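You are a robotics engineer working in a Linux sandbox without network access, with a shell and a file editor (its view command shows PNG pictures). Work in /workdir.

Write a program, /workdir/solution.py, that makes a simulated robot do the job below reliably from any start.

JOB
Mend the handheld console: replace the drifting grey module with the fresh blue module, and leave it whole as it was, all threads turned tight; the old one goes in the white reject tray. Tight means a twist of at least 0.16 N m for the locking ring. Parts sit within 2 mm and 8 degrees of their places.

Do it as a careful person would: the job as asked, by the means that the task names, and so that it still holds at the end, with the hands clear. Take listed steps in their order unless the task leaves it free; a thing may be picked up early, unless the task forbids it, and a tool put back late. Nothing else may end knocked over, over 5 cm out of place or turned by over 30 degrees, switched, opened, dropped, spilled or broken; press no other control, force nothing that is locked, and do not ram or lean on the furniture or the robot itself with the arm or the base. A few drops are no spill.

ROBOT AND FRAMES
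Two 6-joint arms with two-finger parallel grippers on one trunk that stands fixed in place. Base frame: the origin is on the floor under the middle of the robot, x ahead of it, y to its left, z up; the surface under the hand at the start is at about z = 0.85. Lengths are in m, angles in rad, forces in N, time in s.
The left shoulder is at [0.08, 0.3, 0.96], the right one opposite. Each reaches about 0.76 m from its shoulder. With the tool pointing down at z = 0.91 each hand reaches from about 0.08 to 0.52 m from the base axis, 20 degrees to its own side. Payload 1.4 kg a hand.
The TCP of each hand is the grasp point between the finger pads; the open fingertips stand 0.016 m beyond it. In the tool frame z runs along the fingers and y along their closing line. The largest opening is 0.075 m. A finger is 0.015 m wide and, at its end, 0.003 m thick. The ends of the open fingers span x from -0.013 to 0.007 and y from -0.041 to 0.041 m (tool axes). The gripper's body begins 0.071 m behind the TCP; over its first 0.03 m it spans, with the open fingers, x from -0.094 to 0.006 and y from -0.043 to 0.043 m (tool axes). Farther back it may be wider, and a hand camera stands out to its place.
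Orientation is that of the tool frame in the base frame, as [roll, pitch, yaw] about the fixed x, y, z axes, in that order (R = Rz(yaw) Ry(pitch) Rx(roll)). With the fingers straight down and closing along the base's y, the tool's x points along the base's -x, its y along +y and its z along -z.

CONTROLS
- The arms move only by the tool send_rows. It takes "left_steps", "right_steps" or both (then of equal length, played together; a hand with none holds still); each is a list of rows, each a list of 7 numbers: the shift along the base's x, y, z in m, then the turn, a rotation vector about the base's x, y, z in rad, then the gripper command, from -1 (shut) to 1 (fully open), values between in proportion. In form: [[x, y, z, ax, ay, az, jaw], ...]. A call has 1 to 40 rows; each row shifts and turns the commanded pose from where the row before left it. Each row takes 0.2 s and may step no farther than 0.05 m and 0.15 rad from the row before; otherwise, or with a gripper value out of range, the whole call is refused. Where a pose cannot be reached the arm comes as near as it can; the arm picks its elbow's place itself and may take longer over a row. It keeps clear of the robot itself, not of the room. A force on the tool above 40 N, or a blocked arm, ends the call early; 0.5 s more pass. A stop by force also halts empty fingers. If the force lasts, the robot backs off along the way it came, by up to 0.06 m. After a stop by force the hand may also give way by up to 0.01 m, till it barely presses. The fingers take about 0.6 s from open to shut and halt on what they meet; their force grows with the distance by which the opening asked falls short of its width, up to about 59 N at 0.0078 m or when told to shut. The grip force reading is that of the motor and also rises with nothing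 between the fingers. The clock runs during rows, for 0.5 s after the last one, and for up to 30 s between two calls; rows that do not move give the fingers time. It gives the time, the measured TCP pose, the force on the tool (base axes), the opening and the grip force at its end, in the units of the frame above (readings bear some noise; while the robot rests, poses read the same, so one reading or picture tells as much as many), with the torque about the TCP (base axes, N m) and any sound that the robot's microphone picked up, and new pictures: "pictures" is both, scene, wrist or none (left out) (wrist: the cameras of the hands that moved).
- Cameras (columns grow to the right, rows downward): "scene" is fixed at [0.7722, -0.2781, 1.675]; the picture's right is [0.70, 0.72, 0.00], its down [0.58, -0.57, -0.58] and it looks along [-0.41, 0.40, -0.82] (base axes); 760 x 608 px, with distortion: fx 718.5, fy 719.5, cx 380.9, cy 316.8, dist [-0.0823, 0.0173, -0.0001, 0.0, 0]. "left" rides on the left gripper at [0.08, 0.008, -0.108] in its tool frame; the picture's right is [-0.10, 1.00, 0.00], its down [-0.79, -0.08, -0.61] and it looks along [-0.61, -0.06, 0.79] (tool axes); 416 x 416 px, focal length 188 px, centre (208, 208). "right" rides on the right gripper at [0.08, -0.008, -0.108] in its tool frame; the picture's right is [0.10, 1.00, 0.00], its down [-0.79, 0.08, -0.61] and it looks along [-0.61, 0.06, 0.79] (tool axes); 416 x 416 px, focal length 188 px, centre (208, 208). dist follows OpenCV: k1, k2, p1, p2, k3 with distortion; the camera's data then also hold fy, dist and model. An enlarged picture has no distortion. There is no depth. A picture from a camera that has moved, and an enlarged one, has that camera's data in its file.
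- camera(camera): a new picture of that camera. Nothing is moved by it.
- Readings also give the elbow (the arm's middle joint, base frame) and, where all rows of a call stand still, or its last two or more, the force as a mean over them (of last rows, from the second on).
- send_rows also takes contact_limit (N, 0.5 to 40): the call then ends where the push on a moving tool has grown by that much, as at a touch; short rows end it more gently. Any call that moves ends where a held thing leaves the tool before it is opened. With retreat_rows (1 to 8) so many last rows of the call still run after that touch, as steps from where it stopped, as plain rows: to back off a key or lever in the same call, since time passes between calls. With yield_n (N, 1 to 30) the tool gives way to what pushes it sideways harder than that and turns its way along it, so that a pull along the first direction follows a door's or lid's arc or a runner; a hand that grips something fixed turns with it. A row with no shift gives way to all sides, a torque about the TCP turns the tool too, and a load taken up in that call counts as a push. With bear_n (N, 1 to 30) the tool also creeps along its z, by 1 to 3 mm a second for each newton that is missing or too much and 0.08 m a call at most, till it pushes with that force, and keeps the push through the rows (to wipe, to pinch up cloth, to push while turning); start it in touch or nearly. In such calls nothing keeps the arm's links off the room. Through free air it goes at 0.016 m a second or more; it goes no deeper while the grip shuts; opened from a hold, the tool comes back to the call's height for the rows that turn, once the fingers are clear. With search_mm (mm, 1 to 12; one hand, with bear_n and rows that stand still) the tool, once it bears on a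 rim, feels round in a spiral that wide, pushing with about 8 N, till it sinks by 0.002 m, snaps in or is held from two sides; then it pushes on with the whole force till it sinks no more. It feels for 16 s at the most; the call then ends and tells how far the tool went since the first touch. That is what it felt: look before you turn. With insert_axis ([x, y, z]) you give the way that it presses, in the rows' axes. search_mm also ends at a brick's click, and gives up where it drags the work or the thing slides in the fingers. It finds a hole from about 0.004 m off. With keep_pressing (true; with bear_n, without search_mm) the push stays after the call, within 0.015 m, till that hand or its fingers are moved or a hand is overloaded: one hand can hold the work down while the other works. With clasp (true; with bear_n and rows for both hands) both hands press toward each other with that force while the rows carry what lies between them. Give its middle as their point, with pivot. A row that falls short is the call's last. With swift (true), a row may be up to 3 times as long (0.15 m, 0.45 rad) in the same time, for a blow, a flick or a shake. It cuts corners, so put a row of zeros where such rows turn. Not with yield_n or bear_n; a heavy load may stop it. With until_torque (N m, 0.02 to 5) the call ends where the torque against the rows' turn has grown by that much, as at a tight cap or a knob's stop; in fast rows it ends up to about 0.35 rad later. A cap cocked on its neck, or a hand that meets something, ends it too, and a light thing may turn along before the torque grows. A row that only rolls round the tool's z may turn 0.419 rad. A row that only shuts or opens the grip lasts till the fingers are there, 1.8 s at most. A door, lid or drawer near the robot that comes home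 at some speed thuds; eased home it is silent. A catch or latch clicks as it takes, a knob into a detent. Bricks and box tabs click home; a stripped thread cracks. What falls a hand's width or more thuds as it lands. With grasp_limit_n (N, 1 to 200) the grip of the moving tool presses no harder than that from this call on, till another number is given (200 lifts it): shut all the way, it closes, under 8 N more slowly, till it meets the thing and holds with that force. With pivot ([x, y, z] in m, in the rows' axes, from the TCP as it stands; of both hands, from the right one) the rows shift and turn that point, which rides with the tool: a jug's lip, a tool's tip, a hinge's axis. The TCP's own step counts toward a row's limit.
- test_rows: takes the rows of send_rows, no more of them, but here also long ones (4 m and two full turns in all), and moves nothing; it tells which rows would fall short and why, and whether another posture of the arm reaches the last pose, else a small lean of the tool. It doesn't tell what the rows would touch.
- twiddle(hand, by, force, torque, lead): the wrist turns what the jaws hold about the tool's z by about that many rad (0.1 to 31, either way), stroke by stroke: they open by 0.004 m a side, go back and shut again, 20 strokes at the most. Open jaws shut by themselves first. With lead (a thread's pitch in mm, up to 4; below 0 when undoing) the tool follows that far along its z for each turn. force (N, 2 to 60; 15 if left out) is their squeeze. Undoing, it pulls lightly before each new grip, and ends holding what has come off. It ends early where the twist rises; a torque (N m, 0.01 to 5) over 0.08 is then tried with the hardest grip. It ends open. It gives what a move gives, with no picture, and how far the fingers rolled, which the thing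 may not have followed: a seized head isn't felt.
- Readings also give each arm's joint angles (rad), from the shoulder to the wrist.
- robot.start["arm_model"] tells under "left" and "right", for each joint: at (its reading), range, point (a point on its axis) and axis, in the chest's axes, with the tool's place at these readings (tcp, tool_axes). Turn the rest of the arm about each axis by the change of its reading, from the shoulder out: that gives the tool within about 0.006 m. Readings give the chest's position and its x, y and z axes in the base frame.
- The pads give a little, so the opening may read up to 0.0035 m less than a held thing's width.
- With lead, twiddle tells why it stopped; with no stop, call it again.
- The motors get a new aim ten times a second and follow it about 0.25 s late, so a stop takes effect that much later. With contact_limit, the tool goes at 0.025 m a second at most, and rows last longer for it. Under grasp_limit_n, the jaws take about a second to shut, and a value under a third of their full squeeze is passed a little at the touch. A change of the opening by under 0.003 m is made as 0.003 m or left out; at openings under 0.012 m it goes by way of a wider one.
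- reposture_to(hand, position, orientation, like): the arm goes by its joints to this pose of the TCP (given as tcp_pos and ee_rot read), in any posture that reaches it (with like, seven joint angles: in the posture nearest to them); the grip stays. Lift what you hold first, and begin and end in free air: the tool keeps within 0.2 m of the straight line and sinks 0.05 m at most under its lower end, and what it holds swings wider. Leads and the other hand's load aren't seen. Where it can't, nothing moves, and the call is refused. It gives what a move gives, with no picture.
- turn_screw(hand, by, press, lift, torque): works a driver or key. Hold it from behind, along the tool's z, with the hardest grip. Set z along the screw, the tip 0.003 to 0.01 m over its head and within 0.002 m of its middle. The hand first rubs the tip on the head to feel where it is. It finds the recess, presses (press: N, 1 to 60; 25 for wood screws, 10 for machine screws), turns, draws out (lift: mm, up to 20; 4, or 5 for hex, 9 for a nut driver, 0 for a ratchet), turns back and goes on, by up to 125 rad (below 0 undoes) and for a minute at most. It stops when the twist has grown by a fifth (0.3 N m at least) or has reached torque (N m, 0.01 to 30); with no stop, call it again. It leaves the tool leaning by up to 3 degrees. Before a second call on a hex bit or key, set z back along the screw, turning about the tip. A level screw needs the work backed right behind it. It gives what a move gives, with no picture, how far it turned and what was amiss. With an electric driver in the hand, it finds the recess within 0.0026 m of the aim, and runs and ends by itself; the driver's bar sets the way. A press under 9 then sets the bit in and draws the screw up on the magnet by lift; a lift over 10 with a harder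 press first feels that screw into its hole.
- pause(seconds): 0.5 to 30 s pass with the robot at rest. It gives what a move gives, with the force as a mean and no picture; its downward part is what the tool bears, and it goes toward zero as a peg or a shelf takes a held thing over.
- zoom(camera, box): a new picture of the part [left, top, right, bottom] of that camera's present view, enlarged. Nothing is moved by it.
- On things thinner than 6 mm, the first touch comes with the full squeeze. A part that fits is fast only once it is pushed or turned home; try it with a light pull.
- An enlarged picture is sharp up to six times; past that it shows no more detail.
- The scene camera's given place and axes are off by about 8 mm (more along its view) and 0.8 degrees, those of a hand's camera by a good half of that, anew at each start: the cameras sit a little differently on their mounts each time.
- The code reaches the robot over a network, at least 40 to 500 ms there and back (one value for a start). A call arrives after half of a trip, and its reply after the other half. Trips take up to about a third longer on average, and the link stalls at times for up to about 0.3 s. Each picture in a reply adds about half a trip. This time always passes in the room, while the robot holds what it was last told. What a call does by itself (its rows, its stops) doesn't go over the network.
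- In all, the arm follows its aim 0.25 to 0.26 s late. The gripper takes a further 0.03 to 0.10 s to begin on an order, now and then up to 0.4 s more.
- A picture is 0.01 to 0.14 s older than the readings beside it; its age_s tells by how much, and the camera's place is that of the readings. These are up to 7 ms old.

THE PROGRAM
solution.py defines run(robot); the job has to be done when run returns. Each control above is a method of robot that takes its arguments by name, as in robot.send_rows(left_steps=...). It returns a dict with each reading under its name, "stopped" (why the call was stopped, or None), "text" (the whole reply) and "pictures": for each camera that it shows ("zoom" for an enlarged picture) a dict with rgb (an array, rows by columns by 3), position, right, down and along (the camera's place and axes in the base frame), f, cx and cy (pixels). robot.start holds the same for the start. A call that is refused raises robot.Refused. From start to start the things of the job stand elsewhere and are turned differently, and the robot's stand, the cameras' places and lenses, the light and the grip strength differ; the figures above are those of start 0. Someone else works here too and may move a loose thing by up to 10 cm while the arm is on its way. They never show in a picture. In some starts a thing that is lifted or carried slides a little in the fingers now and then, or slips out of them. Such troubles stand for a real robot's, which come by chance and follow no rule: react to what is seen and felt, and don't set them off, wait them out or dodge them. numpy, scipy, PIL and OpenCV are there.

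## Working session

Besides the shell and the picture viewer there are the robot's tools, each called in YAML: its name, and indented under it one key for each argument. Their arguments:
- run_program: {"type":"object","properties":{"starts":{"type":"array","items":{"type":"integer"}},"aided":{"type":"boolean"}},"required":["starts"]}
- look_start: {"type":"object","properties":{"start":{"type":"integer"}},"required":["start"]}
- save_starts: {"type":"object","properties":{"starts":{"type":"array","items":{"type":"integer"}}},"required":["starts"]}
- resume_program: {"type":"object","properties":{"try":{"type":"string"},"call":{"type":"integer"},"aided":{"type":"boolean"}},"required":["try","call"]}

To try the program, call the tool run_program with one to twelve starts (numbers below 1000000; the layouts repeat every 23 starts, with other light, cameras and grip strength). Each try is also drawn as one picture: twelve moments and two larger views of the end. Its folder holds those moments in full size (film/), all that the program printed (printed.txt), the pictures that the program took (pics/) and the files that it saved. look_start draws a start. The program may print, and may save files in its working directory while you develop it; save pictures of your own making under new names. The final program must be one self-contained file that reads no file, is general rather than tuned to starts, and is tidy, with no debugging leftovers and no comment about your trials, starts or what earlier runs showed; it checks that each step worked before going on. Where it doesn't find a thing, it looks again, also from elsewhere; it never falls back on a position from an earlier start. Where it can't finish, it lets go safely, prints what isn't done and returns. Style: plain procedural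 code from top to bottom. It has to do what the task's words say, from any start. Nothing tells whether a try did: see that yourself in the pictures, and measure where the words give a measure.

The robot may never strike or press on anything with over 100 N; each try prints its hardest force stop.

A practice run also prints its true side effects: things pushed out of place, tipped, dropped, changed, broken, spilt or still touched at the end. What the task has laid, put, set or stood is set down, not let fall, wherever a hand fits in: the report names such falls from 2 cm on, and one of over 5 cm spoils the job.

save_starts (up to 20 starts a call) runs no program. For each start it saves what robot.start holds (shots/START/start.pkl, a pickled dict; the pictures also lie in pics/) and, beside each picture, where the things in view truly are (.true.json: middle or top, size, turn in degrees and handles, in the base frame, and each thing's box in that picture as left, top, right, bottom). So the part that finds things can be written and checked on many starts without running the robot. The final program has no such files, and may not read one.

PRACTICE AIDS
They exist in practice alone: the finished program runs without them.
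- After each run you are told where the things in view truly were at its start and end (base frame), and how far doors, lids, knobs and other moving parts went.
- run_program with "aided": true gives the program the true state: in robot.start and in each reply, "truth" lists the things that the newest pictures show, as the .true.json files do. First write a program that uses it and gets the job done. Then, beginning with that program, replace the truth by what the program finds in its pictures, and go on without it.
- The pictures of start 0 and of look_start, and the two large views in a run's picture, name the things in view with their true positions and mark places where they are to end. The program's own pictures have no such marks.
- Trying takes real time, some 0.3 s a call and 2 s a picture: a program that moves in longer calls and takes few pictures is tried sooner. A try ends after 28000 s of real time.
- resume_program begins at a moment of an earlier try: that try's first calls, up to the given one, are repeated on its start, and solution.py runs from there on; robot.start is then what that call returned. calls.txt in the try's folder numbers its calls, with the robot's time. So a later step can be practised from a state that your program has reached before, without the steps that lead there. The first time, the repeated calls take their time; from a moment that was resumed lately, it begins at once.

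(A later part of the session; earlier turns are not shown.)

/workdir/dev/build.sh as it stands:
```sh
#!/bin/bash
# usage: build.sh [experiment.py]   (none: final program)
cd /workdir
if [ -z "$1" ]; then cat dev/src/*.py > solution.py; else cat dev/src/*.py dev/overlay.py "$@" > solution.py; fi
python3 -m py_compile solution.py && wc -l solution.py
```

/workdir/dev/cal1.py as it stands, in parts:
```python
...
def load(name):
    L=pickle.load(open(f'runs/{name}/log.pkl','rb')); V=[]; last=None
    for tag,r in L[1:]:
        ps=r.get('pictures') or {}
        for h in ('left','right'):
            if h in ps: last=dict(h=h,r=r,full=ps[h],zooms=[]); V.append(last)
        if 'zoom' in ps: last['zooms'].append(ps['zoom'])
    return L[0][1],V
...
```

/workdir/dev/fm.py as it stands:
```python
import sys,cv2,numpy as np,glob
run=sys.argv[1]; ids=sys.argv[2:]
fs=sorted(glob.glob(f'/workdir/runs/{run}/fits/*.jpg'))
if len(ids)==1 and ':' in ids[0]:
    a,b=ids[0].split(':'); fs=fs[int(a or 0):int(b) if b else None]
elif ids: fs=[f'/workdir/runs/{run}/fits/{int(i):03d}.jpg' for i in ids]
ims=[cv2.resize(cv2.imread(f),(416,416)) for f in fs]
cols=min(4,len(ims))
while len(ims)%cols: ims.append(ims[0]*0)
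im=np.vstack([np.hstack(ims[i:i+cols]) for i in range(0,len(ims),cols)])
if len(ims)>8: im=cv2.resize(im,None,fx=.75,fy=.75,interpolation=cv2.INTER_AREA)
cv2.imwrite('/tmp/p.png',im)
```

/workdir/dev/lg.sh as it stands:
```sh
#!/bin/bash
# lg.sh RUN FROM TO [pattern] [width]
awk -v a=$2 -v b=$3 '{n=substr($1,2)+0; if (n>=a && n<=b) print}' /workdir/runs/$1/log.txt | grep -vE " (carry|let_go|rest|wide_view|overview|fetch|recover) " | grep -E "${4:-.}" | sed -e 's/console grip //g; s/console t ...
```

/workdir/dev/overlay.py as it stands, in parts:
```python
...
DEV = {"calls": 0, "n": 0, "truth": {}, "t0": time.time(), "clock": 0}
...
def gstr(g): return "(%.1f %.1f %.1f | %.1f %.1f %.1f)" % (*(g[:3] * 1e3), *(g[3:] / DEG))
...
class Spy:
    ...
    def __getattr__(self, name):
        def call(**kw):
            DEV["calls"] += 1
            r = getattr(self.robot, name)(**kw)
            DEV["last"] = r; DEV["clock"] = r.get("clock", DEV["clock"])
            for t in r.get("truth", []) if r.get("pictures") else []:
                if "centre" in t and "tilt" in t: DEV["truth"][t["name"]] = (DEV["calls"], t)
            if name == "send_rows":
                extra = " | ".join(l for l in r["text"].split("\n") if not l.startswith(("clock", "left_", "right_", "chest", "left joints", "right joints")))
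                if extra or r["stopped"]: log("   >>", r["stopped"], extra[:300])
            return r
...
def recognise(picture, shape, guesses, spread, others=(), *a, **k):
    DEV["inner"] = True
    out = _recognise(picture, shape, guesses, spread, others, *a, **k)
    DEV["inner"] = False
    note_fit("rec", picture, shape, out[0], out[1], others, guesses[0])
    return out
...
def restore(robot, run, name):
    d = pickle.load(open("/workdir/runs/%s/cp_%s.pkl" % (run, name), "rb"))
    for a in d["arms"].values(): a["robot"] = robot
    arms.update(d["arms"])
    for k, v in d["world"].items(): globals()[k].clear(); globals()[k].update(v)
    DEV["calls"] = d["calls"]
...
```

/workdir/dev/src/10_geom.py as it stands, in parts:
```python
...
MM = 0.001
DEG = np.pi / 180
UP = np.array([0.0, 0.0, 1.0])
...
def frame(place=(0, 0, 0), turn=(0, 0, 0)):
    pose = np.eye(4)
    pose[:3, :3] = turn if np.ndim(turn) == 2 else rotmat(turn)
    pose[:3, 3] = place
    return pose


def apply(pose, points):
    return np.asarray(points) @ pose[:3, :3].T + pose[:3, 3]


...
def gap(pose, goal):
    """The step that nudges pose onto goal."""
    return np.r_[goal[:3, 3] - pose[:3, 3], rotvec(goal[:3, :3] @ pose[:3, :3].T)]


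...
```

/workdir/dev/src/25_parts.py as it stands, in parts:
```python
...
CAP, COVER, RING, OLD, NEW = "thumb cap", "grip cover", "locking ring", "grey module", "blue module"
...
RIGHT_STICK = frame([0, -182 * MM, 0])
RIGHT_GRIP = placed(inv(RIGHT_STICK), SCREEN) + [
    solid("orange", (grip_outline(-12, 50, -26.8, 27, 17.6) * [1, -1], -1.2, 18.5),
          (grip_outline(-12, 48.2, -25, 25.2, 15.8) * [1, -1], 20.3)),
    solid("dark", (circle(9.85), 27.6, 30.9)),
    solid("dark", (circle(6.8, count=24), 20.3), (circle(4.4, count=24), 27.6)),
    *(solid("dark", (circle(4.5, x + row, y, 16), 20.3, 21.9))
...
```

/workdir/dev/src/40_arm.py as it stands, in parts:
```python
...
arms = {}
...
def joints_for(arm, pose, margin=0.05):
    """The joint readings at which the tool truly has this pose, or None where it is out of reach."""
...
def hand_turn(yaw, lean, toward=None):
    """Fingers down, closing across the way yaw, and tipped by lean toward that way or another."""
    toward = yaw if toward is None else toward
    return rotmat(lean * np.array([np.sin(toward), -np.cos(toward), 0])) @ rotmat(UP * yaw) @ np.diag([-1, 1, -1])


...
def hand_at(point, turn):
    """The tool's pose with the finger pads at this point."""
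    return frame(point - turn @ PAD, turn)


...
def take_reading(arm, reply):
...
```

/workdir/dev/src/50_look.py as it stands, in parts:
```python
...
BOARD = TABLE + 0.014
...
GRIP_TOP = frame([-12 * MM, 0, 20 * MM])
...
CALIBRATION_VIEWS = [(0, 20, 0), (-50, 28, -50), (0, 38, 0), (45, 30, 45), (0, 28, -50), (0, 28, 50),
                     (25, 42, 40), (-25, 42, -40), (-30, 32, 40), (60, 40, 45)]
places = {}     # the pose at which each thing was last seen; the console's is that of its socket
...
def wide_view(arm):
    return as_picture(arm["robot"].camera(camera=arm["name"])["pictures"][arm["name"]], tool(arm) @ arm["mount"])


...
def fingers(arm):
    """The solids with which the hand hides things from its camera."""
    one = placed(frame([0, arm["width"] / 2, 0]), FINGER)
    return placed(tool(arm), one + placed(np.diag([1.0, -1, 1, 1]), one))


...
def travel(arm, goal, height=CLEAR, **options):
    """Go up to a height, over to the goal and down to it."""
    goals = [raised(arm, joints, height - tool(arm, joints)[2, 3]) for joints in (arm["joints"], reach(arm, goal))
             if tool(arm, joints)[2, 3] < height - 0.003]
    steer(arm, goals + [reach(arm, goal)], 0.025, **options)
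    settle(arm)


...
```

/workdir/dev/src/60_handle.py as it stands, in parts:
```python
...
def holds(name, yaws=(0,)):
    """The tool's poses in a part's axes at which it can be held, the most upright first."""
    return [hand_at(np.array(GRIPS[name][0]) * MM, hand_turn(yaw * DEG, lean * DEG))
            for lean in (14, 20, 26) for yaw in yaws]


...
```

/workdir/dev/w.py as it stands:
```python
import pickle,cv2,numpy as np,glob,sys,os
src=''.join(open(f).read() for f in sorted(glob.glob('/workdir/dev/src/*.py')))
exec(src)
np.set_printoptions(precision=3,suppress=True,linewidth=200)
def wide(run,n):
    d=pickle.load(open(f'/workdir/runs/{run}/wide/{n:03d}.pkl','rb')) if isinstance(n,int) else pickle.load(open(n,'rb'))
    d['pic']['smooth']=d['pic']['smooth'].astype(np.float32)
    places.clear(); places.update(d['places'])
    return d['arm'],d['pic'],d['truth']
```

```bash
cd /workdir && sed -i 's/ "chest", "left joints", "right joints")))/ "chest", "left joints", "right joints", "stops so far")))/' dev/overlay.py && dev/lg.sh 038_start4 15 82 "" 170 | grep -v "stops so far" | head -90
```

```text
[15 20] rec#5 LEFT_GRIP q=0.99 (472.4 208.4 863.4 | 0.2 0.1 -0.8) d(-0.4 -1.0 -0.6 | 0.2 0.1 8.8)
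[16 23] move l pads [461.2 207.9 944.4] w 74.9 F 0.3 err (-0.1 -0.7 0.4 | -0.2 0.0 -0.2)
[17 23] rec#6 LEFT_GRIP q=0.99 (472.7 207.2 864.1 | -0.2 0.3 -0.8) d(-0.6 -1.3 0.1 | -0.2 0.4 8.9)
[17 23] calibrate left (472.9 208.5 864.0 | 0.0 0.0 -0.4) offs [ 0. -0.003 0.012 0.033 -0.009 -0.025] mount (7.9 1.7 -5.3 | -0.3 -0.1 -0.0)
[18 26] travel l pads [362.4 320.7 961.7] w 74.9 F 1.2 err (2.4 0.7 1.6 | 0.1 -0.2 0.2)
[19 29] move r pads [460.1 26.7 945.8] w 74.9 F -0.7 err (0.3 0.1 1.8 | 0.5 -0.2 -0.1)
[20 29] rec#7 RIGHT_GRIP q=0.26 (503.7 56.5 867.7 | 2.4 -1.0 -6.5) d(31.9 30.0 3.7 | 2.3 -1.3 2.9)
[21 32] move r pads [460. 26.1 942.8] w 74.9 F 0.2 err (0.2 -0.4 -1.3 | -0.1 -0.3 -0.1)
[22 32] rec#8 RIGHT_GRIP q=0.23 (483.2 76.8 863.2 | -0.9 -0.4 -3.6) d(11.4 50.3 -0.8 | -0.9 -0.3 5.8)
[23 36] move r pads [459.3 24.7 943.5] w 74.9 F -2.1 err (-0.4 -1.8 -0.5 | -0.5 -0.1 0.0)
[24 36] rec#9 RIGHT_GRIP q=0.30 (493.4 52.5 875.5 | 2.0 -1.1 -3.1) d(21.6 26.0 11.5 | 1.9 -1.3 6.3)
[25 38] move r pads [459.2 24.9 940.7] w 74.9 F -1.1 err (-0.5 -1.7 -3.2 | -0.3 0.5 0.1)
[26 38] rec#10 RIGHT_GRIP q=0.26 (504.6 63.4 875.3 | 2.0 -2.1 -7.6) d(32.8 36.9 11.3 | 1.7 -2.4 1.8)
[27 41] move r pads [460.8 26.9 942.5] w 74.9 F -1.3 err (1.1 0.4 -1.5 | 0.1 0.0 -0.1)
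[28 41] rec#11 RIGHT_GRIP q=0.25 (494.9 47.9 876.2 | -2.6 -0.1 -6.1) d(23.2 21.4 12.2 | -2.6 0.2 3.2)
[29 45] move r pads [459.3 25.8 942.5] w 74.9 F -0.4 err (-0.4 -0.7 -1.5 | 0.0 0.2 -0.4)
[30 45] rec#12 RIGHT_GRIP q=0.29 (477.0 61.9 867.7 | -1.8 -3.6 -1.1) d(5.2 35.4 3.7 | -2.1 -3.4 8.2)
[30 45] !! TROUBLE in calibrate : the console was not seen well enough | blue module [559, 213, 861] y93.0 t0; cover [470, 211, 874] y-90.0 t0; cap [482, 211, 887] y-90.0
[33 52] travel r pads [ 360.2 -318.9 964.3] w 74.9 F -0.5 err (0.1 1.1 4.3 | 0.0 -0.5 0.4)
[34 52] overview
[34 52] grips_in (495.6 198.9 864.0 | 0.0 0.0 -0.4)
[35 54] travel l pads [467.6 140.8 986.2] w 74.9 F -3.3 err (-0.3 0.5 1.2 | -0.2 -0.4 -0.1)
[36 54] wide_view
[36 54] grips_in (494.6 196.8 864.0 | 0.0 0.0 2.7)
[37 56] move l pads [481.5 194.5 944. ] w 74.9 F -0.7 err (-1.1 -1.7 -0.0 | 0.1 0.1 -0.2)
[38 56] rec#13 LEFT_GRIP q=1.00 (496.1 202.9 864.6 | -1.0 -2.3 1.2) d(1.6 6.1 0.6 | -1.1 -2.2 7.5)
[39 59] move l pads [472. 208.9 942.8] w 74.9 F -0.6 err (0.5 1.5 -1.2 | 0.2 0.2 0.0)
[40 59] rec#14 LEFT_GRIP q=0.98 (478.2 202.3 865.6 | 0.2 0.3 0.1) d(-5.4 -5.1 1.6 | 0.2 0.2 8.8)
[41 62] move l pads [464.4 209.8 942.3] w 74.9 F 0.7 err (0.9 0.7 -1.7 | -0.1 0.3 -0.2)
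[42 62] rec#15 LEFT_GRIP q=0.96 (476.2 207.9 865.4 | 0.0 -0.1 -0.4) d(0.7 -1.1 1.4 | 0.0 -0.1 9.0)
[43 65] move l pads [459.6 209.5 944.9] w 74.9 F -1.3 err (-1.2 0.3 0.9 | 0.0 0.1 -0.3)
[44 65] rec#16 LEFT_GRIP q=0.99 (472.0 209.6 864.1 | -0.1 0.0 -0.9) d(-0.8 0.5 0.1 | -0.1 0.0 8.8)
[45 68] move l pads [460.6 209.2 944.6] w 74.9 F -0.1 err (0.2 0.1 0.6 | 0.3 -0.1 0.7)
[46 68] rec#17 LEFT_GRIP q=0.98 (472.3 208.2 863.9 | 0.1 -0.0 -0.9) d(0.0 -0.6 -0.1 | 0.1 -0.1 8.9)
[47 71] move l pads [460.1 208.9 943.1] w 74.9 F -2.1 err (-0.5 0.3 -0.9 | -0.4 0.0 -0.3)
[48 71] rec#18 LEFT_GRIP q=0.99 (472.4 208.9 863.8 | -0.2 0.2 -0.5) d(-0.2 0.3 -0.2 | -0.2 0.3 9.2)
[48 71] calibrate left (472.6 208.8 864.0 | 0.0 0.0 -0.5) offs [ 0. -0.005 0.015 0.033 -0.007 -0.027] mount (7.5 1.7 -5.4 | -0.2 -0.2 -0.0)
[49 74] travel l pads [361.1 321.2 960.7] w 74.9 F -0.3 err (1.1 1.2 0.7 | 0.1 0.0 0.3)
[50 78] move r pads [460.7 28.6 945.3] w 74.9 F -1.8 err (1.6 1.6 1.4 | 0.2 0.2 0.3)
[51 78] rec#19 RIGHT_GRIP q=0.96 (472.4 54.7 881.4 | 6.3 -3.4 -0.5) d(1.2 27.9 17.4 | 6.0 -3.9 9.2)
[52 80] move r pads [444. 33.1 940.6] w 74.9 F 2.0 err (-1.0 0.6 -3.4 | -0.1 -0.0 -0.1)
[53 80] rec#20 RIGHT_GRIP q=0.93 (465.7 31.2 867.7 | 1.3 -1.8 4.4) d(8.7 -2.1 3.7 | 1.3 -1.8 9.4)
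[54 83] move r pads [450.5 26.7 943.8] w 74.9 F 0.1 err (-0.9 0.3 -0.2 | -0.2 -0.3 -0.0)
[55 83] rec#21 RIGHT_GRIP q=0.98 (464.5 27.2 864.2 | 0.3 -0.0 0.1) d(1.1 0.8 0.2 | 0.3 -0.1 9.2)
[56 86] move r pads [451. 23.9 941.9] w 74.9 F -0.4 err (-0.2 -1.3 -2.0 | -0.1 0.6 -0.1)
[57 86] rec#22 RIGHT_GRIP q=0.87 (462.3 25.0 864.5 | 0.3 0.2 -0.4) d(-1.0 -0.1 0.5 | 0.3 0.2 9.2)
[58 89] move r pads [452. 25.6 945.9] w 74.9 F 0.8 err (1.1 0.8 1.9 | -0.0 -0.4 0.1)
[59 89] rec#23 RIGHT_GRIP q=0.99 (463.9 23.3 863.5 | 0.1 -0.3 -0.4) d(1.0 -1.4 -0.5 | 0.0 -0.3 8.8)
[60 94] move r pads [450.7 23.8 942.7] w 74.9 F -0.3 err (0.5 -0.6 -1.3 | -0.3 0.1 0.0)
[61 94] rec#24 RIGHT_GRIP q=0.89 (461.0 25.4 864.2 | -0.5 0.0 -0.2) d(-1.2 1.2 0.2 | -0.5 0.1 9.2)
[61 94] calibrate right (461.4 24.4 864.0 | 0.0 0.0 -0.5) offs [-0. 0.009 0.012 0.089 0.033 -0.016] mount (-3.8 0.1 4.3 | 0.5 0.0 -0.0)
[61 94] ==== STEP 1 take off the thumb cap | blue module [559, 213, 861] y93.0 t0; cover [470, 211, 874] y-90.0 t0; cap [482, 211, 887] y-90.0 t0; console [470, 120, 873]
[62 97] travel l pads [463.2 388.9 984.6] w 74.9 F -1.6 err (0.3 -1.9 -0.4 | 0.0 0.2 -0.1)
[63 97] wide_view
[64 100] travel r pads [464.9 91. 926.2] w 0.0 F -3.6 err (0.2 -1.9 3.1 | -0.1 -0.6 0.2)
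[65 100] fit#25 RIGHT_GRIP q=0.04 (471.2 27.3 864.0 | -0.0 -0.0 -0.6) d(0.1 0.4 -0.0 | -0.0 -0.0 -0.1)
[65 100] rec#26 RIGHT_GRIP q=0.34 (494.1 34.0 864.1 | 0.3 0.0 -0.6) d(23.0 7.1 0.1 | 0.3 0.0 7.8)
[66 100] wide_view
[66 100] rec#27 RIGHT_GRIP q=1.00 (475.2 30.1 864.9 | -0.0 -0.1 -0.6) d(4.1 3.2 0.9 | -0.0 -0.1 29.9)
[66 100] !! TROUBLE in look_at_console : the console was not where it had been | blue module [559, 213, 861] y93.0 t0; cover [470, 211, 874] y-90.0 t0; cap [482, 211, 887
[69 105] travel r pads [468.3 95.7 928.8] w 0.0 F -2.4 err (-0.6 -0.4 5.8 | 0.2 -0.5 -0.3)
[70 105] fit#28 RIGHT_GRIP q=0.16 (475.3 32.9 863.9 | -0.1 -0.0 -0.9) d(0.1 2.8 -0.1 | -0.1 -0.0 -0.3)
[70 105] rec#29 RIGHT_GRIP q=0.25 (484.6 32.5 864.9 | -0.0 0.3 -4.0) d(9.4 2.5 0.9 | 0.0 0.3 4.5)
[71 105] wide_view
[71 105] rec#30 RIGHT_GRIP q=1.00 (477.0 33.1 864.1 | -0.1 -0.0 -0.4) d(1.9 3.0 0.1 | -0.1 -0.0 30.1)
[71 105] !! TROUBLE in look_at_console : the console was not where it had been | blue module [559, 213, 861] y93.0 t0; cover [470, 211, 874] y-90.0 t0; cap [482, 211, 887
[74 109] travel r pads [469.2 98.5 920.5] w 0.0 F -8.4 err (-1.3 -0.6 -2.4 | -0.6 0.6 -0.2)
[75 109] fit#31 RIGHT_GRIP q=0.04 (477.5 33.6 864.0 | -0.0 0.0 -0.3) d(0.5 0.5 0.0 | -0.0 0.0 0.1)
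[75 109] rec#32 RIGHT_GRIP q=0.26 (500.5 46.2 863.7 | 0.2 -0.1 -0.4) d(23.4 13.1 -0.3 | 0.2 -0.1 8.1)
[76 109] wide_view
[76 109] rec#33 RIGHT_GRIP q=0.20 (572.8 25.1 863.9 | -0.0 0.0 4.4) d(95.7 -8.0 -0.1 | 0.0 0.0 34.8)
[76 109] !! TROUBLE in look_at_console : the console was not where it had been | blue module [559, 213, 861] y93.0 t0; cover [469, 209, 874] y-90.0 t0; cap [481, 209, 887
[79 116] >> stopped in row 8 (right hand): the force on the tool passed its limit at 40 N (the readings are from after the stop); the commanded pose is now the measured o
[80 118] travel l pads [360.7 318.7 959.5] w 74.9 F -0.1 err (0.7 -1.3 -0.5 | -0.1 0.1 -0.1)
[81 125] >> None right hand out of reach, approached as far as the arm can: row 36 (row 36: joint 4 at its end (1 is at the shoulder); short by 0.019 m and 0.122 rad) | s
[81 125] !! TROUBLE in travel : a pose was out of the right hand's reach | blue module [559, 213, 861] y93.0 t0(old); cover [469, 209, 874] y-90.0 t0(old); cap [481, 209,
[81 125] Traceback (most recent call last):
[81 125] END blue module [559, 213, 861] y93.0 t0(old); cover [469, 209, 874] y-90.0 t0(old); cap [481, 209, 887] y-90.0 t0(old); console [470, 118, 873] y-90.0 t0(old); 
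```

```bash
cd /workdir && python3 dev/fm.py 038_start4 7 9 19 24 25 26 27 31
```

```text
(no output)
```

View /tmp/p.png

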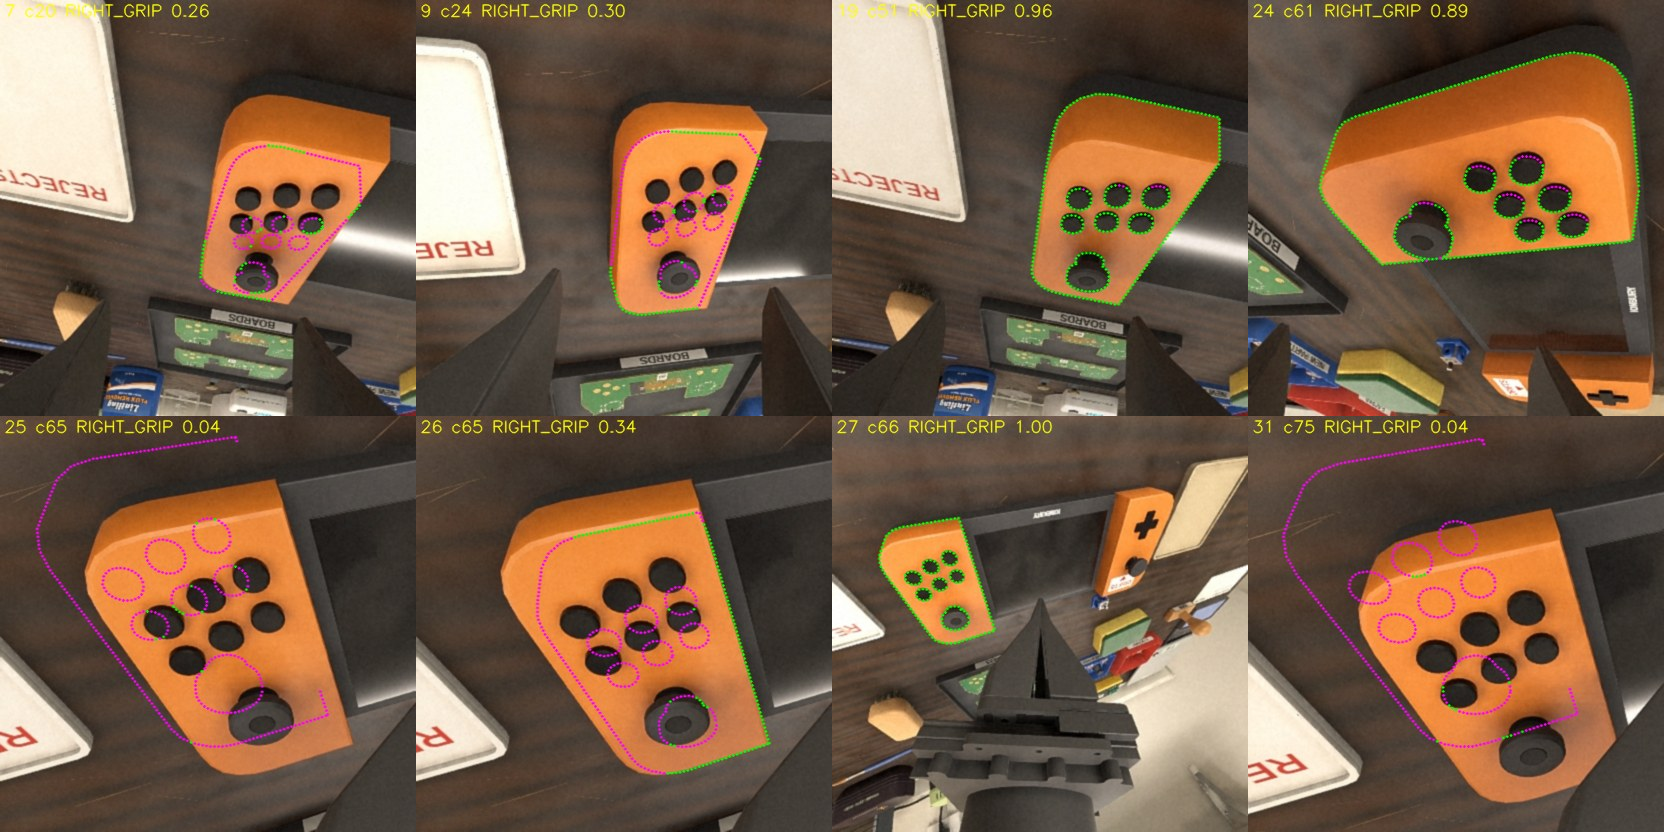

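```bash
cd /workdir/runs/038_start4 && ls pics | tail -16 | tr '\n' ' '; sed -n '60,82p' calls.txt | cut -c1-200; for f in $(ls pics/*.json | grep -v true | tail -7); do echo $f; python3 -c "
import json,sys
d=json.load(open('$f')); print({k:(v if not isinstance(v,list) else [round(x,4) for x in v]) for k,v in d.items()})"; done
```

```text
074_zoom.json 074_zoom.png 077_left.json 077_left.png 079_zoom.json 079_zoom.png 080_right.json 080_right.png 085_zoom.json 085_zoom.png 086_right.json 086_right.png 091_zoom.json 091_zoom.png 092_right.json 092_right.png 60 93.8 s send_rows
61 93.8 s zoom
62 96.8 s send_rows
63 96.8 s camera
64 99.8 s send_rows
65 99.8 s zoom
66 100.8 s camera
67 102.4 s send_rows
68 103.6 s send_rows
69 104.6 s send_rows
70 104.6 s zoom
71 105.5 s camera
72 107.2 s send_rows
73 108.3 s send_rows
74 109.3 s send_rows
75 109.3 s zoom
76 110.7 s camera
77 112.4 s send_rows
78 113.5 s send_rows
79 115.6 s send_rows
80 117.5 s send_rows
81 125.3 s send_rows
pics/077_left.json
{'position': [0.3519, 0.3822, 1.0631], 'right': [-0.0516, 0.9979, 0.0408], 'down': [0.4745, -0.0114, 0.8802], 'along': [0.8788, 0.0647, -0.4729], 'f': 187.7, 'cx': 208.0, 'cy': 208.0, 'age_s': 0.034}
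pics/079_zoom.json
{'position': [0.3606, 0.0626, 1.0268], 'right': [0.0063, 0.8773, 0.4798], 'down': [0.6213, -0.3795, 0.6856], 'along': [0.7836, 0.2938, -0.5474], 'f': 448.7, 'cx': 444.7, 'cy': 289.3, 'age_s': 0.054}
pics/080_right.json
{'position': [0.3609, 0.0623, 1.0276], 'right': [0.0053, 0.8766, 0.4812], 'down': [0.62, -0.3804, 0.6862], 'along': [0.7846, 0.2947, -0.5455], 'f': 187.7, 'cx': 208.0, 'cy': 208.0, 'age_s': 0.025}
pics/085_zoom.json
{'position': [0.3639, 0.0671, 1.0304], 'right': [0.013, 0.8737, 0.4861], 'down': [0.6202, -0.3885, 0.6815], 'along': [0.7843, 0.2926, -0.5469], 'f': 453.9, 'cx': 452.3, 'cy': 290.2, 'age_s': 0.025}
pics/086_right.json
{'position': [0.3643, 0.0673, 1.033], 'right': [0.01, 0.8714, 0.4904], 'down': [0.6154, -0.3919, 0.6839], 'along': [0.7882, 0.2949, -0.5403], 'f': 187.7, 'cx': 208.0, 'cy': 208.0, 'age_s': 0.046}
pics/091_zoom.json
{'position': [0.3665, 0.0707, 1.021], 'right': [0.0237, 0.8837, 0.4675], 'down': [0.6385, -0.3732, 0.6731], 'along': [0.7693, 0.2825, -0.5732], 'f': 448.7, 'cx': 442.3, 'cy': 272.6, 'age_s': 0.036}
pics/092_right.json
{'position': [0.3635, 0.0683, 1.0033], 'right': [0.0529, 0.901, 0.4304], 'down': [0.6859, -0.3461, 0.6401], 'along': [0.7258, 0.2614, -0.6363], 'f': 187.7, 'cx': 208.0, 'cy': 208.0, 'age_s': 0.024}
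```

```bash
cd /workdir && cat > dev/y1.py <<'EOF'
def run(robot):
    def show(r): print("%.1f" % r["clock"], np.round(r["right_joint angles"], 3), np.round(r["right_tcp_pos"], 4), r["right_ft_force"], r["right_ft_torque"])
    show(robot.start)
    for i in range(10): show(robot.pause(seconds=0.5 + 0.07 * i))
    print(robot.start["text"][-400:])
EOF
dev/build.sh dev/y1.py
```

```text
1442 solution.py
```

resume_program:
  try: "038_start4"
  call: 64
  aided: true

```text
start 4: the program ran to its end; ended at 114 s after 10 calls; force stops 0; side effects: none; picture: runs/039_start4/film.png
truly, at the start (base frame, m): fresh blue module middle [0.559, 0.213, 0.861], turned 93.0 degrees; console grip cover middle [0.47, 0.211, 0.874], turned -90.0 degrees; console thumb cap middle [0.482, 0.211, 0.887], turned -90.0 degrees; white reject tray top [0.46, -0.085, 0.854], turned -90.0 degrees; spares tray middle [0.46, 0.325, 0.853], turned -90.0 degrees; handheld console middle [0.47, 0.12, 0.873], turned -90.0 degrees; white reject tray middle [0.46, -0.085, 0.853], turned -90.0 degrees; sponge middle [0.65, 0.27, 0.866]; rubber stamp middle [0.665, 0.435, 0.889], turned -90.0 degrees; board brush middle [0.645, -0.1, 0.867], turned -10.0 degrees; repair ticket middle [0.637, 0.55, 0.85], turned -90.0 degrees; new joystick module middle [0.746, 0.26, 0.863], turned -90.0 degrees; new joystick module middle [0.746, 0.222, 0.863], turned -90.0 degrees; flux-stained main board middle [0.663, 0.05, 0.854], turned -90.0 degrees; new joystick module middle [0.746, 0.184, 0.863], turned -90.0 degrees; scrap tray middle [0.77, 0.35, 0.867], turned -90.0 degrees
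truly, at the end (base frame, m): fresh blue module middle [0.559, 0.213, 0.861], turned 93.0 degrees; console grip cover middle [0.47, 0.211, 0.874], turned -90.0 degrees; console thumb cap middle [0.482, 0.211, 0.887], turned -90.0 degrees; white reject tray top [0.46, -0.085, 0.854], turned -90.0 degrees; handheld console middle [0.47, 0.12, 0.873], turned -90.0 degrees; spares tray middle [0.46, 0.325, 0.853], turned -90.0 degrees; white reject tray middle [0.46, -0.085, 0.853], turned -90.0 degrees; flux-stained main board middle [0.663, 0.05, 0.854], turned -90.0 degrees; rubber stamp middle [0.665, 0.435, 0.889], turned -90.0 degrees; sponge middle [0.65, 0.27, 0.866]; board tray middle [0.705, 0.05, 0.856], turned -90.0 degrees; board brush middle [0.645, -0.1, 0.867], turned -10.0 degrees; repair ticket middle [0.637, 0.55, 0.85], turned -90.0 degrees; unsoldered main board middle [0.751, 0.05, 0.854], turned -90.0 degrees; new joystick module middle [0.746, 0.184, 0.863], turned -90.0 degrees; new joystick module middle [0.746, 0.222, 0.863], turned -90.0 degrees
truly, parts that move: tweezers leg turns from 0 (shut) to 4 (open) degrees: -0 at the start, -0 to -0 on the way, -0 at the end
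99.8 [0.66  0.93  0.    0.689 1.012 1.351 0.883] [0.4646 0.1027 0.9525] [-7.2, -5.3, -3.0] [-0.03, -0.06, 0.0]
100.8 [0.661 0.93  0.    0.688 1.014 1.351 0.883] [0.4647 0.1029 0.9527] [-6.6, -5.1, -2.4] [-0.02, -0.06, -0.02]
102.0 [0.661 0.93  0.    0.686 1.014 1.351 0.883] [0.4648 0.1029 0.9528] [-6.3, -4.6, -1.7] [0.01, -0.03, 0.02]
103.2 [0.66  0.93  0.    0.686 1.014 1.351 0.883] [0.4648 0.103  0.9529] [-7.0, -4.9, -3.4] [0.0, -0.01, 0.02]
104.4 [0.66  0.932 0.    0.686 1.014 1.351 0.883] [0.4649 0.103  0.9529] [-6.8, -5.3, -3.0] [0.01, -0.02, 0.03]
105.8 [0.66  0.932 0.    0.686 1.014 1.351 0.883] [0.4649 0.103  0.953 ] [-5.8, -5.2, -2.6] [0.0, -0.06, 0.0]
107.2 [0.66  0.932 0.    0.684 1.014 1.351 0.883] [0.4651 0.1027 0.9531] [-6.9, -5.1, -2.2] [0.01, -0.04, 0.03]
108.7 [0.66  0.932 0.    0.684 1.014 1.351 0.883] [0.4651 0.1028 0.9531] [-6.2, -4.9, -2.2] [0.02, -0.05, 0.02]
110.2 [0.66  0.932 0.    0.684 1.014 1.351 0.883] [0.4652 0.1028 0.9532] [-6.8, -4.8, -2.6] [0.01, -0.07, -0.02]
111.8 [0.66  0.932 0.    0.684 1.014 1.351 0.883] [0.4653 0.1028 0.9532] [-6.2, -4.3, -1.2] [-0.01, -0.01, 0.0]
113.5 [0.66  0.932 0.    0.682 1.014 1.351 0.883] [0.4653 0.1029 0.9533] [-6.0, -4.6, -1.7] [0.02, -0.06, -0.01]
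2.933]
right_ft_force: [-7.2, -5.3, -3.0]
right_ft_torque: [-0.03, -0.06, 0.0]
right_gripper_width: 0.0
right_finger_force: 37.3
right_joint angles: [0.66, 0.93, 0.0, 0.689, 1.012, 1.351, 0.883]
right_elbow: [0.243, -0.1579, 1.118]
right joints allow a turn about the tool's z of: [1.047, -0.524]
chest position: [-0.0001, -0.0, 0.9601]
chest axes: [[1.0, 0.0, 0.0], [0.0, 1.0, 0.0], [0.0, 0.0, 1.0]]
```

```bash
cd /workdir && cat > dev/y1.py <<'EOF'
def run(robot):
    spy = Spy(robot); restore(spy, "038_start4", "1")
    R = arms["right"]
    def look(tag):
        r = DEV["last"]
        pic = wide_view(R)
        g = places["console"] @ RIGHT_STICK
        T, q = recognise(pic, RIGHT_GRIP, [g], [0.01] * 3 + [0.05] * 3, fingers(R), 0.04)
        print(tag, np.round(r["right_joint angles"], 3), r["right_ft_force"], "%.2f" % q, gstr(gap(g, T)))
    spot = np.array([-7, -116, 9]) * MM
    for lean, op in ((25, 0), (25, 0.02), (25, 0), (33, 0.02), (33, 0), (41, 0)):
        turn = hand_turn(-10 * DEG, lean * DEG, 65 * DEG)
        p = hand_at(apply(places["console"], spot) + UP * 0.05, turn)
        if joints_for(R, p) is None: print("no", lean); continue
        travel(R, p, opening=op); look("%d %s" % (lean, op))
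        for i in range(2):
            take_reading(R, spy.pause(seconds=0.5)); look("   ")
EOF
dev/build.sh dev/y1.py
```

```text
1454 solution.py
```

resume_program:
  try: "038_start4"
  call: 63
  aided: true

```text
start 4: the program ran to its end; ended at 122 s after 36 calls; force stops 0; side effects: none; picture: runs/040_start4/film.png
truly, at the start (base frame, m): fresh blue module middle [0.559, 0.213, 0.861], turned 93.0 degrees; console grip cover middle [0.47, 0.211, 0.874], turned -90.0 degrees; console thumb cap middle [0.482, 0.211, 0.887], turned -90.0 degrees; white reject tray top [0.46, -0.085, 0.854], turned -90.0 degrees; spares tray middle [0.46, 0.325, 0.853], turned -90.0 degrees; handheld console middle [0.47, 0.12, 0.873], turned -90.0 degrees; white reject tray middle [0.46, -0.085, 0.853], turned -90.0 degrees; sponge middle [0.65, 0.27, 0.866]; rubber stamp middle [0.665, 0.435, 0.889], turned -90.0 degrees; board brush middle [0.645, -0.1, 0.867], turned -10.0 degrees; repair ticket middle [0.637, 0.55, 0.85], turned -90.0 degrees; new joystick module middle [0.746, 0.26, 0.863], turned -90.0 degrees; new joystick module middle [0.746, 0.222, 0.863], turned -90.0 degrees; flux-stained main board middle [0.663, 0.05, 0.854], turned -90.0 degrees; new joystick module middle [0.746, 0.184, 0.863], turned -90.0 degrees; scrap tray middle [0.77, 0.35, 0.867], turned -90.0 degrees
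truly, at the end (base frame, m): fresh blue module middle [0.559, 0.213, 0.861], turned 93.0 degrees; console grip cover middle [0.47, 0.211, 0.874], turned -90.0 degrees; console thumb cap middle [0.482, 0.211, 0.887], turned -90.0 degrees; white reject tray top [0.46, -0.085, 0.854], turned -90.0 degrees; handheld console middle [0.47, 0.12, 0.873], turned -90.0 degrees; spares tray middle [0.46, 0.325, 0.853], turned -90.0 degrees; white reject tray middle [0.46, -0.085, 0.853], turned -90.0 degrees; flux-stained main board middle [0.663, 0.05, 0.854], turned -90.0 degrees; rubber stamp middle [0.665, 0.435, 0.889], turned -90.0 degrees; board tray middle [0.705, 0.05, 0.856], turned -90.0 degrees; sponge middle [0.65, 0.27, 0.866]; board brush middle [0.645, -0.1, 0.867], turned -10.0 degrees; repair ticket middle [0.637, 0.55, 0.85], turned -90.0 degrees; unsoldered main board middle [0.751, 0.05, 0.854], turned -90.0 degrees; new joystick module middle [0.746, 0.184, 0.863], turned -90.0 degrees; new joystick module middle [0.746, 0.222, 0.863], turned -90.0 degrees
truly, parts that move: tweezers leg turns from 0 (shut) to 4 (open) degrees: -0 at the start, -0 to -0 on the way, -0 at the end
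25 0 [0.661 0.935 0.    0.71  1.007 1.353 0.89 ] [-4.7, -3.4, -2.2] 1.00 (6.7 5.2 6.9 | 0.8 -1.1 -0.2)
    [0.661 0.937 0.    0.703 1.007 1.353 0.89 ] [-4.9, -4.2, -2.1] 1.00 (4.0 3.3 1.9 | 0.2 -0.4 -0.1)
    [0.661 0.937 0.    0.702 1.007 1.353 0.89 ] [-4.0, -2.6, -3.2] 0.99 (4.0 3.4 1.8 | 0.3 -0.4 -0.1)
25 0.02 [0.661 0.948 0.    0.642 1.033 1.349 0.888] [-4.2, -2.4, -0.3] 0.99 (5.7 4.6 2.2 | 0.1 -0.3 -0.2)
    [0.661 0.946 0.    0.644 1.033 1.349 0.888] [-1.3, -1.1, -0.7] 1.00 (5.2 4.9 2.2 | 0.1 -0.4 -0.0)
    [0.661 0.946 0.    0.644 1.033 1.349 0.888] [-2.2, -2.1, -0.9] 0.99 (5.3 5.0 2.2 | 0.2 -0.4 -0.0)
25 0 [0.661 0.942 0.    0.654 1.028 1.346 0.89 ] [-9.6, -7.3, -3.1] 1.00 (4.8 4.7 1.5 | 0.2 -0.3 0.1)
    [0.663 0.942 0.    0.654 1.028 1.346 0.89 ] [-5.5, -4.0, -2.2] 1.00 (4.5 4.9 1.8 | 0.2 -0.3 0.1)
    [0.663 0.942 0.    0.654 1.028 1.346 0.89 ] [-4.9, -4.4, -1.4] 1.00 (4.6 5.0 1.7 | 0.1 -0.3 0.1)
33 0.02 [0.642 0.794 0.    1.035 0.721 1.281 0.904] [8.6, 5.9, 0.7] 0.32 (-34.3 -2.4 -3.5 | 0.8 -1.2 1.9)
    [0.644 0.791 0.    1.037 0.712 1.281 0.904] [7.2, 4.0, 0.9] 0.99 (0.4 1.1 0.7 | 0.3 -0.3 -0.0)
    [0.644 0.791 0.    1.037 0.712 1.281 0.904] [7.2, 4.3, 1.6] 1.00 (0.3 1.1 0.7 | 0.3 -0.3 -0.0)
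33 0 [0.642 0.756 0.    1.082 0.674 1.278 0.904] [-1.8, -0.8, 0.1] 0.99 (-0.1 1.1 0.5 | 0.3 -0.4 -0.0)
    [0.642 0.756 0.    1.082 0.674 1.278 0.904] [0.9, 1.2, -0.3] 1.00 (-0.1 1.2 0.5 | 0.3 -0.4 -0.0)
    [0.642 0.756 0.    1.082 0.674 1.278 0.904] [0.9, 1.3, -0.7] 0.99 (-0.2 1.2 0.5 | 0.3 -0.4 -0.0)
41 0 [0.621 0.653 0.    1.321 0.412 1.21  0.923] [1.1, -0.5, -0.8] 1.00 (-1.0 0.8 0.3 | 0.3 -0.3 -0.0)
    [0.621 0.653 0.    1.321 0.412 1.21  0.923] [0.3, 0.4, 0.0] 1.00 (-1.1 0.8 0.4 | 0.3 -0.3 -0.1)
    [0.621 0.653 0.    1.321 0.412 1.21  0.923] [1.2, 0.2, 0.0] 1.00 (-1.1 0.8 0.3 | 0.3 -0.3 -0.0)
```

```bash
cd /workdir && dev/lg.sh 038_start13 30 400 "STEP|look_at|locate|slide_in|feel|push_home|pull|twist -?(0.[2-9]|1)|search|move_over|hints|heard|hold_console" 165 | sed 's/ cover \[[^;]*;//; s/ cap \[[^;]*;//' | grep -v "^.* hold_console" | cut -c1-150
```

```text
[30 51] ==== STEP 1 take off the thumb cap | blue module [379, 277, 861] y89.0 t0; console [470, 70, 
[34 57] look_at_console (487.4 161.3 864.0 | 0.0 0.0 -0.1) console [470, 70, 873] y-90.0 t0
[39 66] look_at_console (487.8 161.7 863.9 | 0.0 0.0 -0.2) console [470, 70, 873] y-90.0 t0
[42 74] >> None heard: pop
[42 74] pull True l pads [487.5 161.6 918.6] w 19.1 F -1.8
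[48 84] locate thumb cap True (505.6 364.3 852.3 | 0.0 0.0 -0.4) | cap [502, 364, 859] y-90.0 t0
[48 84] ==== STEP 2 take off the grip cover | blue module [379, 277, 861] y89.0 t0; console [470, 70,
[52 89] look_at_console (487.6 160.8 863.5 | 0.0 0.0 -0.2) console [470, 70, 873] y-90.0 t0
[55 96] >> None heard: pop
[55 96] pull True l pads [475. 161.2 899.3] w 52.9 F -2.3
[61 106] locate grip cover True (517.0 438.3 850.0 | 0.0 0.0 -0.2) | cover [499, 436, 860] y-90.0 t0
[61 106] ==== STEP 3 take off the locking ring | blue module [379, 277, 861] y89.0 t0; console [470, 
[65 112] look_at_console (487.8 161.6 864.3 | 0.0 0.0 -0.2) console [470, 70, 873] y-90.0 t0
[85 163] pull False l pads [489. 162.3 875.3] w 44.1 F 4.2
[91 177] pull False l pads [488.7 162.4 875. ] w 44.2 F 3.6
[96 190] pull True l pads [487.7 163.3 888.3] w 44.2 F -1.4
[102 200] locate locking ring True (561.5 355.5 851.1 | 0.0 0.0 1.0) | locking ring [557, 354, 858] y52.0 t0
[102 200] ==== STEP 4 take off the grey module | blue module [379, 277, 861] y89.0 t0; console [472, 
[109 218] look_at_console (487.8 161.6 864.3 | 0.0 0.0 -0.2) console [471, 71, 873] y-90.0 t0
[114 227] look_at_console (489.9 162.9 864.3 | 0.0 0.0 -0.3) console [472, 71, 873] y-90.0 t0
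[117 233] >> None heard: pop
[117 233] pull True l pads [487.9 163.2 899.8] w 17.8 F -1.1
[126 251] locate grey module True (386.5 76.9 851.0 | 0.0 0.0 0.2) | blue module [379, 277, 861] y89.0 t0; grey module [383, 76, 861] y-90.0 t0
[126 251] ==== STEP 5 put the grey module in the reject tray | blue module [379, 277, 861] y89.0 t0; 
[131 261] locate grey module True (387.8 79.6 852.1 | 0.0 0.0 0.3) | blue module [379, 277, 861] y89.0 t0; grey module [383, 76, 861] y-90.0 t0
[141 277] locate grey module True (459.3 -134.2 854.0 | 0.0 0.0 0.3) | blue module [379, 277, 861] y89.0 t0; grey module [460, -136, 865] y-90.0 t0
[144 280] locate grey module True (459.7 -134.2 853.3 | 0.0 0.0 0.4) | blue module [379, 277, 861] y89.0 t0; grey module [460, -136, 865] y-90.0 t0
[144 280] ==== STEP 6 put on the blue module | blue module [379, 277, 861] y89.0 t0; console [472, 71
[145 280] hints blue module [[0.389, 0.255, 0.856]]
[147 282] hints blue module [[0.376, 0.273, 0.856]]
[148 282] locate blue module True (382.4 275.8 851.1 | 0.0 0.0 179.0) | blue module [379, 277, 861] y89.0 t0; grey module [460, -136, 865] y-90.0 t0
[148 282] search ['blue module'] None
[150 288] locate blue module True (381.9 277.2 850.3 | 0.0 0.0 179.2) | blue module [379, 277, 861] y89.0 t0; grey module [460, -136, 865] y-90.0 t0
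[160 306] locate blue module True (380.8 276.6 850.6 | 0.0 0.0 -0.3) | blue module [377, 275, 861] y-90.0 t0; grey module [460, -136, 865] y-90.0 t0
[160 306] move_over ['blue module', 'left'] None
[162 310] locate blue module True (380.6 276.9 850.4 | 0.0 0.0 -0.2) | blue module [377, 275, 861] y-90.0 t0; grey module [460, -136, 865] y-90.0 t0
[168 319] look_at_console (489.9 162.9 864.3 | 0.0 0.0 -0.3) console [472, 71, 873] y-90.0 t0
[174 328] look_at_console (489.5 161.9 864.2 | 0.0 0.0 -0.5) console [472, 71, 873] y-90.0 t0
[176 338] slide_in h 4.9 rel (-1.9 -1.0 4.9 | -0.8 0.3 0.2)
[179 339] look_at_console (489.1 162.4 864.2 | 0.0 0.0 -0.5) console [472, 72, 873] y-90.0 t0
[181 348] slide_in h 1.6 rel (-1.8 -0.1 1.6 | -0.2 0.4 0.1)
[182 350] >> None heard: snap
[183 353] push_home True h 0.6
[185 356] ==== STEP 7 put on the locking ring | blue module [486, 161, 902] y-90.0 t0(old);
[187 360] locate locking ring True (561.6 355.5 851.1 | 0.0 0.0 1.6) | locking ring [557, 354, 858] y52.0 t0
[194 370] look_at_console (489.0 162.8 864.8 | 0.0 0.0 -0.2) console [471, 72, 873] y-90.0 t0
[196 379] slide_in h 1.3 rel (-1.5 0.8 1.3 | 0.3 0.3 -0.2)
[212 405] swing 35 twist -0.99 F 3.3
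[271 499] swing 19 twist 0.37 F 1.9
[272 501] swing 10 twist 0.45 F 0.6
[274 504] ==== STEP 8 put on the grip cover | blue module [484, 162, 875] y-90.0 t0(old); c
[276 508] locate grip cover True (516.0 438.2 849.6 | 0.0 0.0 -0.3) | cover [499, 436, 860] y-90.0 t0
[283 518] look_at_console (485.3 162.8 864.9 | 0.0 0.0 7.3) console [479, 72, 873] y-83.0 t0
[285 527] slide_in h -0.5 rel (-0.3 0.7 -0.5 | 0.4 0.0 -0.1)
[286 530] >> None heard: snap
[287 533] push_home True h -1.4
[289 536] ==== STEP 9 put on the thumb cap | blue module [480, 163, 875] y-82.0 t0(old); co
[291 539] locate thumb cap True (505.3 365.0 852.6 | 0.0 0.0 7.0) | cap [502, 364, 859] y-90.0 t0
[298 550] look_at_console (484.7 164.5 863.4 | 0.0 0.0 7.2) console [479, 72, 873] y-83.0 t0
[304 568] feel_for_stick h 8.9 rel (2.6 -1.2 8.9 | -0.5 -1.0 0.1)
[307 569] look_at_console (485.3 165.6 863.4 | 0.0 0.0 7.4) console [479, 72, 873] y-83.0 t0
[313 586] feel_for_stick h 8.8 rel (1.6 1.9 8.8 | 0.0 -0.6 0.1)
[316 587] look_at_console (485.4 165.4 863.1 | 0.0 0.0 7.4) console [479, 72, 873] y-83.0 t0
[322 604] feel_for_stick h 8.8 rel (1.8 0.9 8.8 | 0.3 -0.6 -0.2)
[325 606] look_at_console (484.9 163.4 863.4 | 0.0 0.0 7.1) console [479, 72, 873] y-83.0 t0
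[330 619] feel_for_stick h 3.1 rel (-1.6 1.1 3.1 | 0.1 0.2 -0.1)
[331 622] >> None heard: snap
[332 625] push_home True h 1.2
```

```bash
cd /workdir && cat > /tmp/t.py <<'EOF'
exec(open('/workdir/dev/w.py').read())
d=pickle.load(open('/workdir/runs/038_start13/cp_1.pkl','rb')); arms.update(d['arms'])
for a in arms.values(): a.update(offsets=np.zeros(6),shift=np.eye(4))
L,R=arms['left'],arms['right']
def el(arm,p):
    j=joints_for(arm,p); return '  -  ' if j is None else '%.2f ' % j[2]
for cx in (.42,.47):
  for cy in (-.03,.02,.07,.12):
    C=frame([cx+.012,cy+.091,BOARD])
    print(cx,cy,'hold',''.join(el(R,hand_at(apply(C,np.array([-7,-116,59])*MM),hand_turn(-10*DEG,l*DEG,65*DEG))) for l in (25,29,33,37,41)),
      '| Rcal',''.join(el(R,hand_at((C@RIGHT_STICK@GRIP_TOP)[:3,3]+UP*.06,hand_turn(*(np.array(v)*DEG)))) for v in CALIBRATION_VIEWS),
      '| L',''.join(el(L,C@frame(turn=UP*a*DEG)@holds(RING)[0]) for a in (-55,0,35)), ''.join(el(L,hand_at((C@GRIP_TOP)[:3,3]+UP*.06,hand_turn(*(np.array(v)*DEG)))) for v in CALIBRATION_VIEWS[:6]))
EOF
python3 /tmp/t.py
```

```text
0.42 -0.03 hold 1.51 1.60 1.68 1.76 1.83  | Rcal 1.52 1.37 1.91 1.77 1.18 1.71 2.04 1.52 1.91 2.01  | L 1.36 1.34 1.28  1.33 1.59 1.74 1.15 1.61   -  
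0.42 0.02 hold 1.38 1.48 1.58 1.67 1.75  | Rcal 1.37 1.14 1.77 1.67   -  1.63 1.96 1.28 1.84 1.93  | L 1.51 1.51 1.46  1.50 1.69 1.88 1.39 1.69 1.13 
0.42 0.07 hold 1.20 1.33 1.44 1.54 1.64  | Rcal 1.15   -  1.59 1.53   -  1.51 1.85 0.93 1.73 1.81  | L 1.62 1.63 1.59  1.62 1.77 2.00 1.56 1.74 1.35 
0.42 0.12 hold 0.95 1.11 1.25 1.37 1.48  | Rcal 0.83   -  1.36 1.35   -  1.35 1.70   -  1.59 1.65  | L 1.69 1.71 1.68  1.70 1.80 2.08 1.69 1.76 1.51 
0.47 -0.03 hold 1.20 1.31 1.40 1.49 1.58  | Rcal 1.26 1.08 1.73 1.54 0.81 1.45 1.84 1.31 1.68 1.81  | L 1.01 1.01 0.91  1.03 1.33 1.55 0.81 1.34   -  
0.47 0.02 hold 1.05 1.18 1.29 1.40 1.49  | Rcal 1.08   -  1.58 1.44   -  1.37 1.76 1.03 1.61 1.73  | L 1.20 1.21 1.14  1.23 1.45 1.70 1.12 1.44 0.74 
0.47 0.07 hold 0.80 0.98 1.13 1.26 1.37  | Rcal 0.79   -  1.39 1.28   -  1.23 1.65   -  1.50 1.60  | L 1.32 1.34 1.29  1.36 1.53 1.81 1.32 1.49 1.05 
0.47 0.12 hold   -  0.65 0.88 1.05 1.19  | Rcal   -    -  1.14 1.07   -  1.04 1.49   -  1.35 1.44  | L 1.40 1.43 1.39  1.45 1.56 1.89 1.46 1.51 1.24 
```

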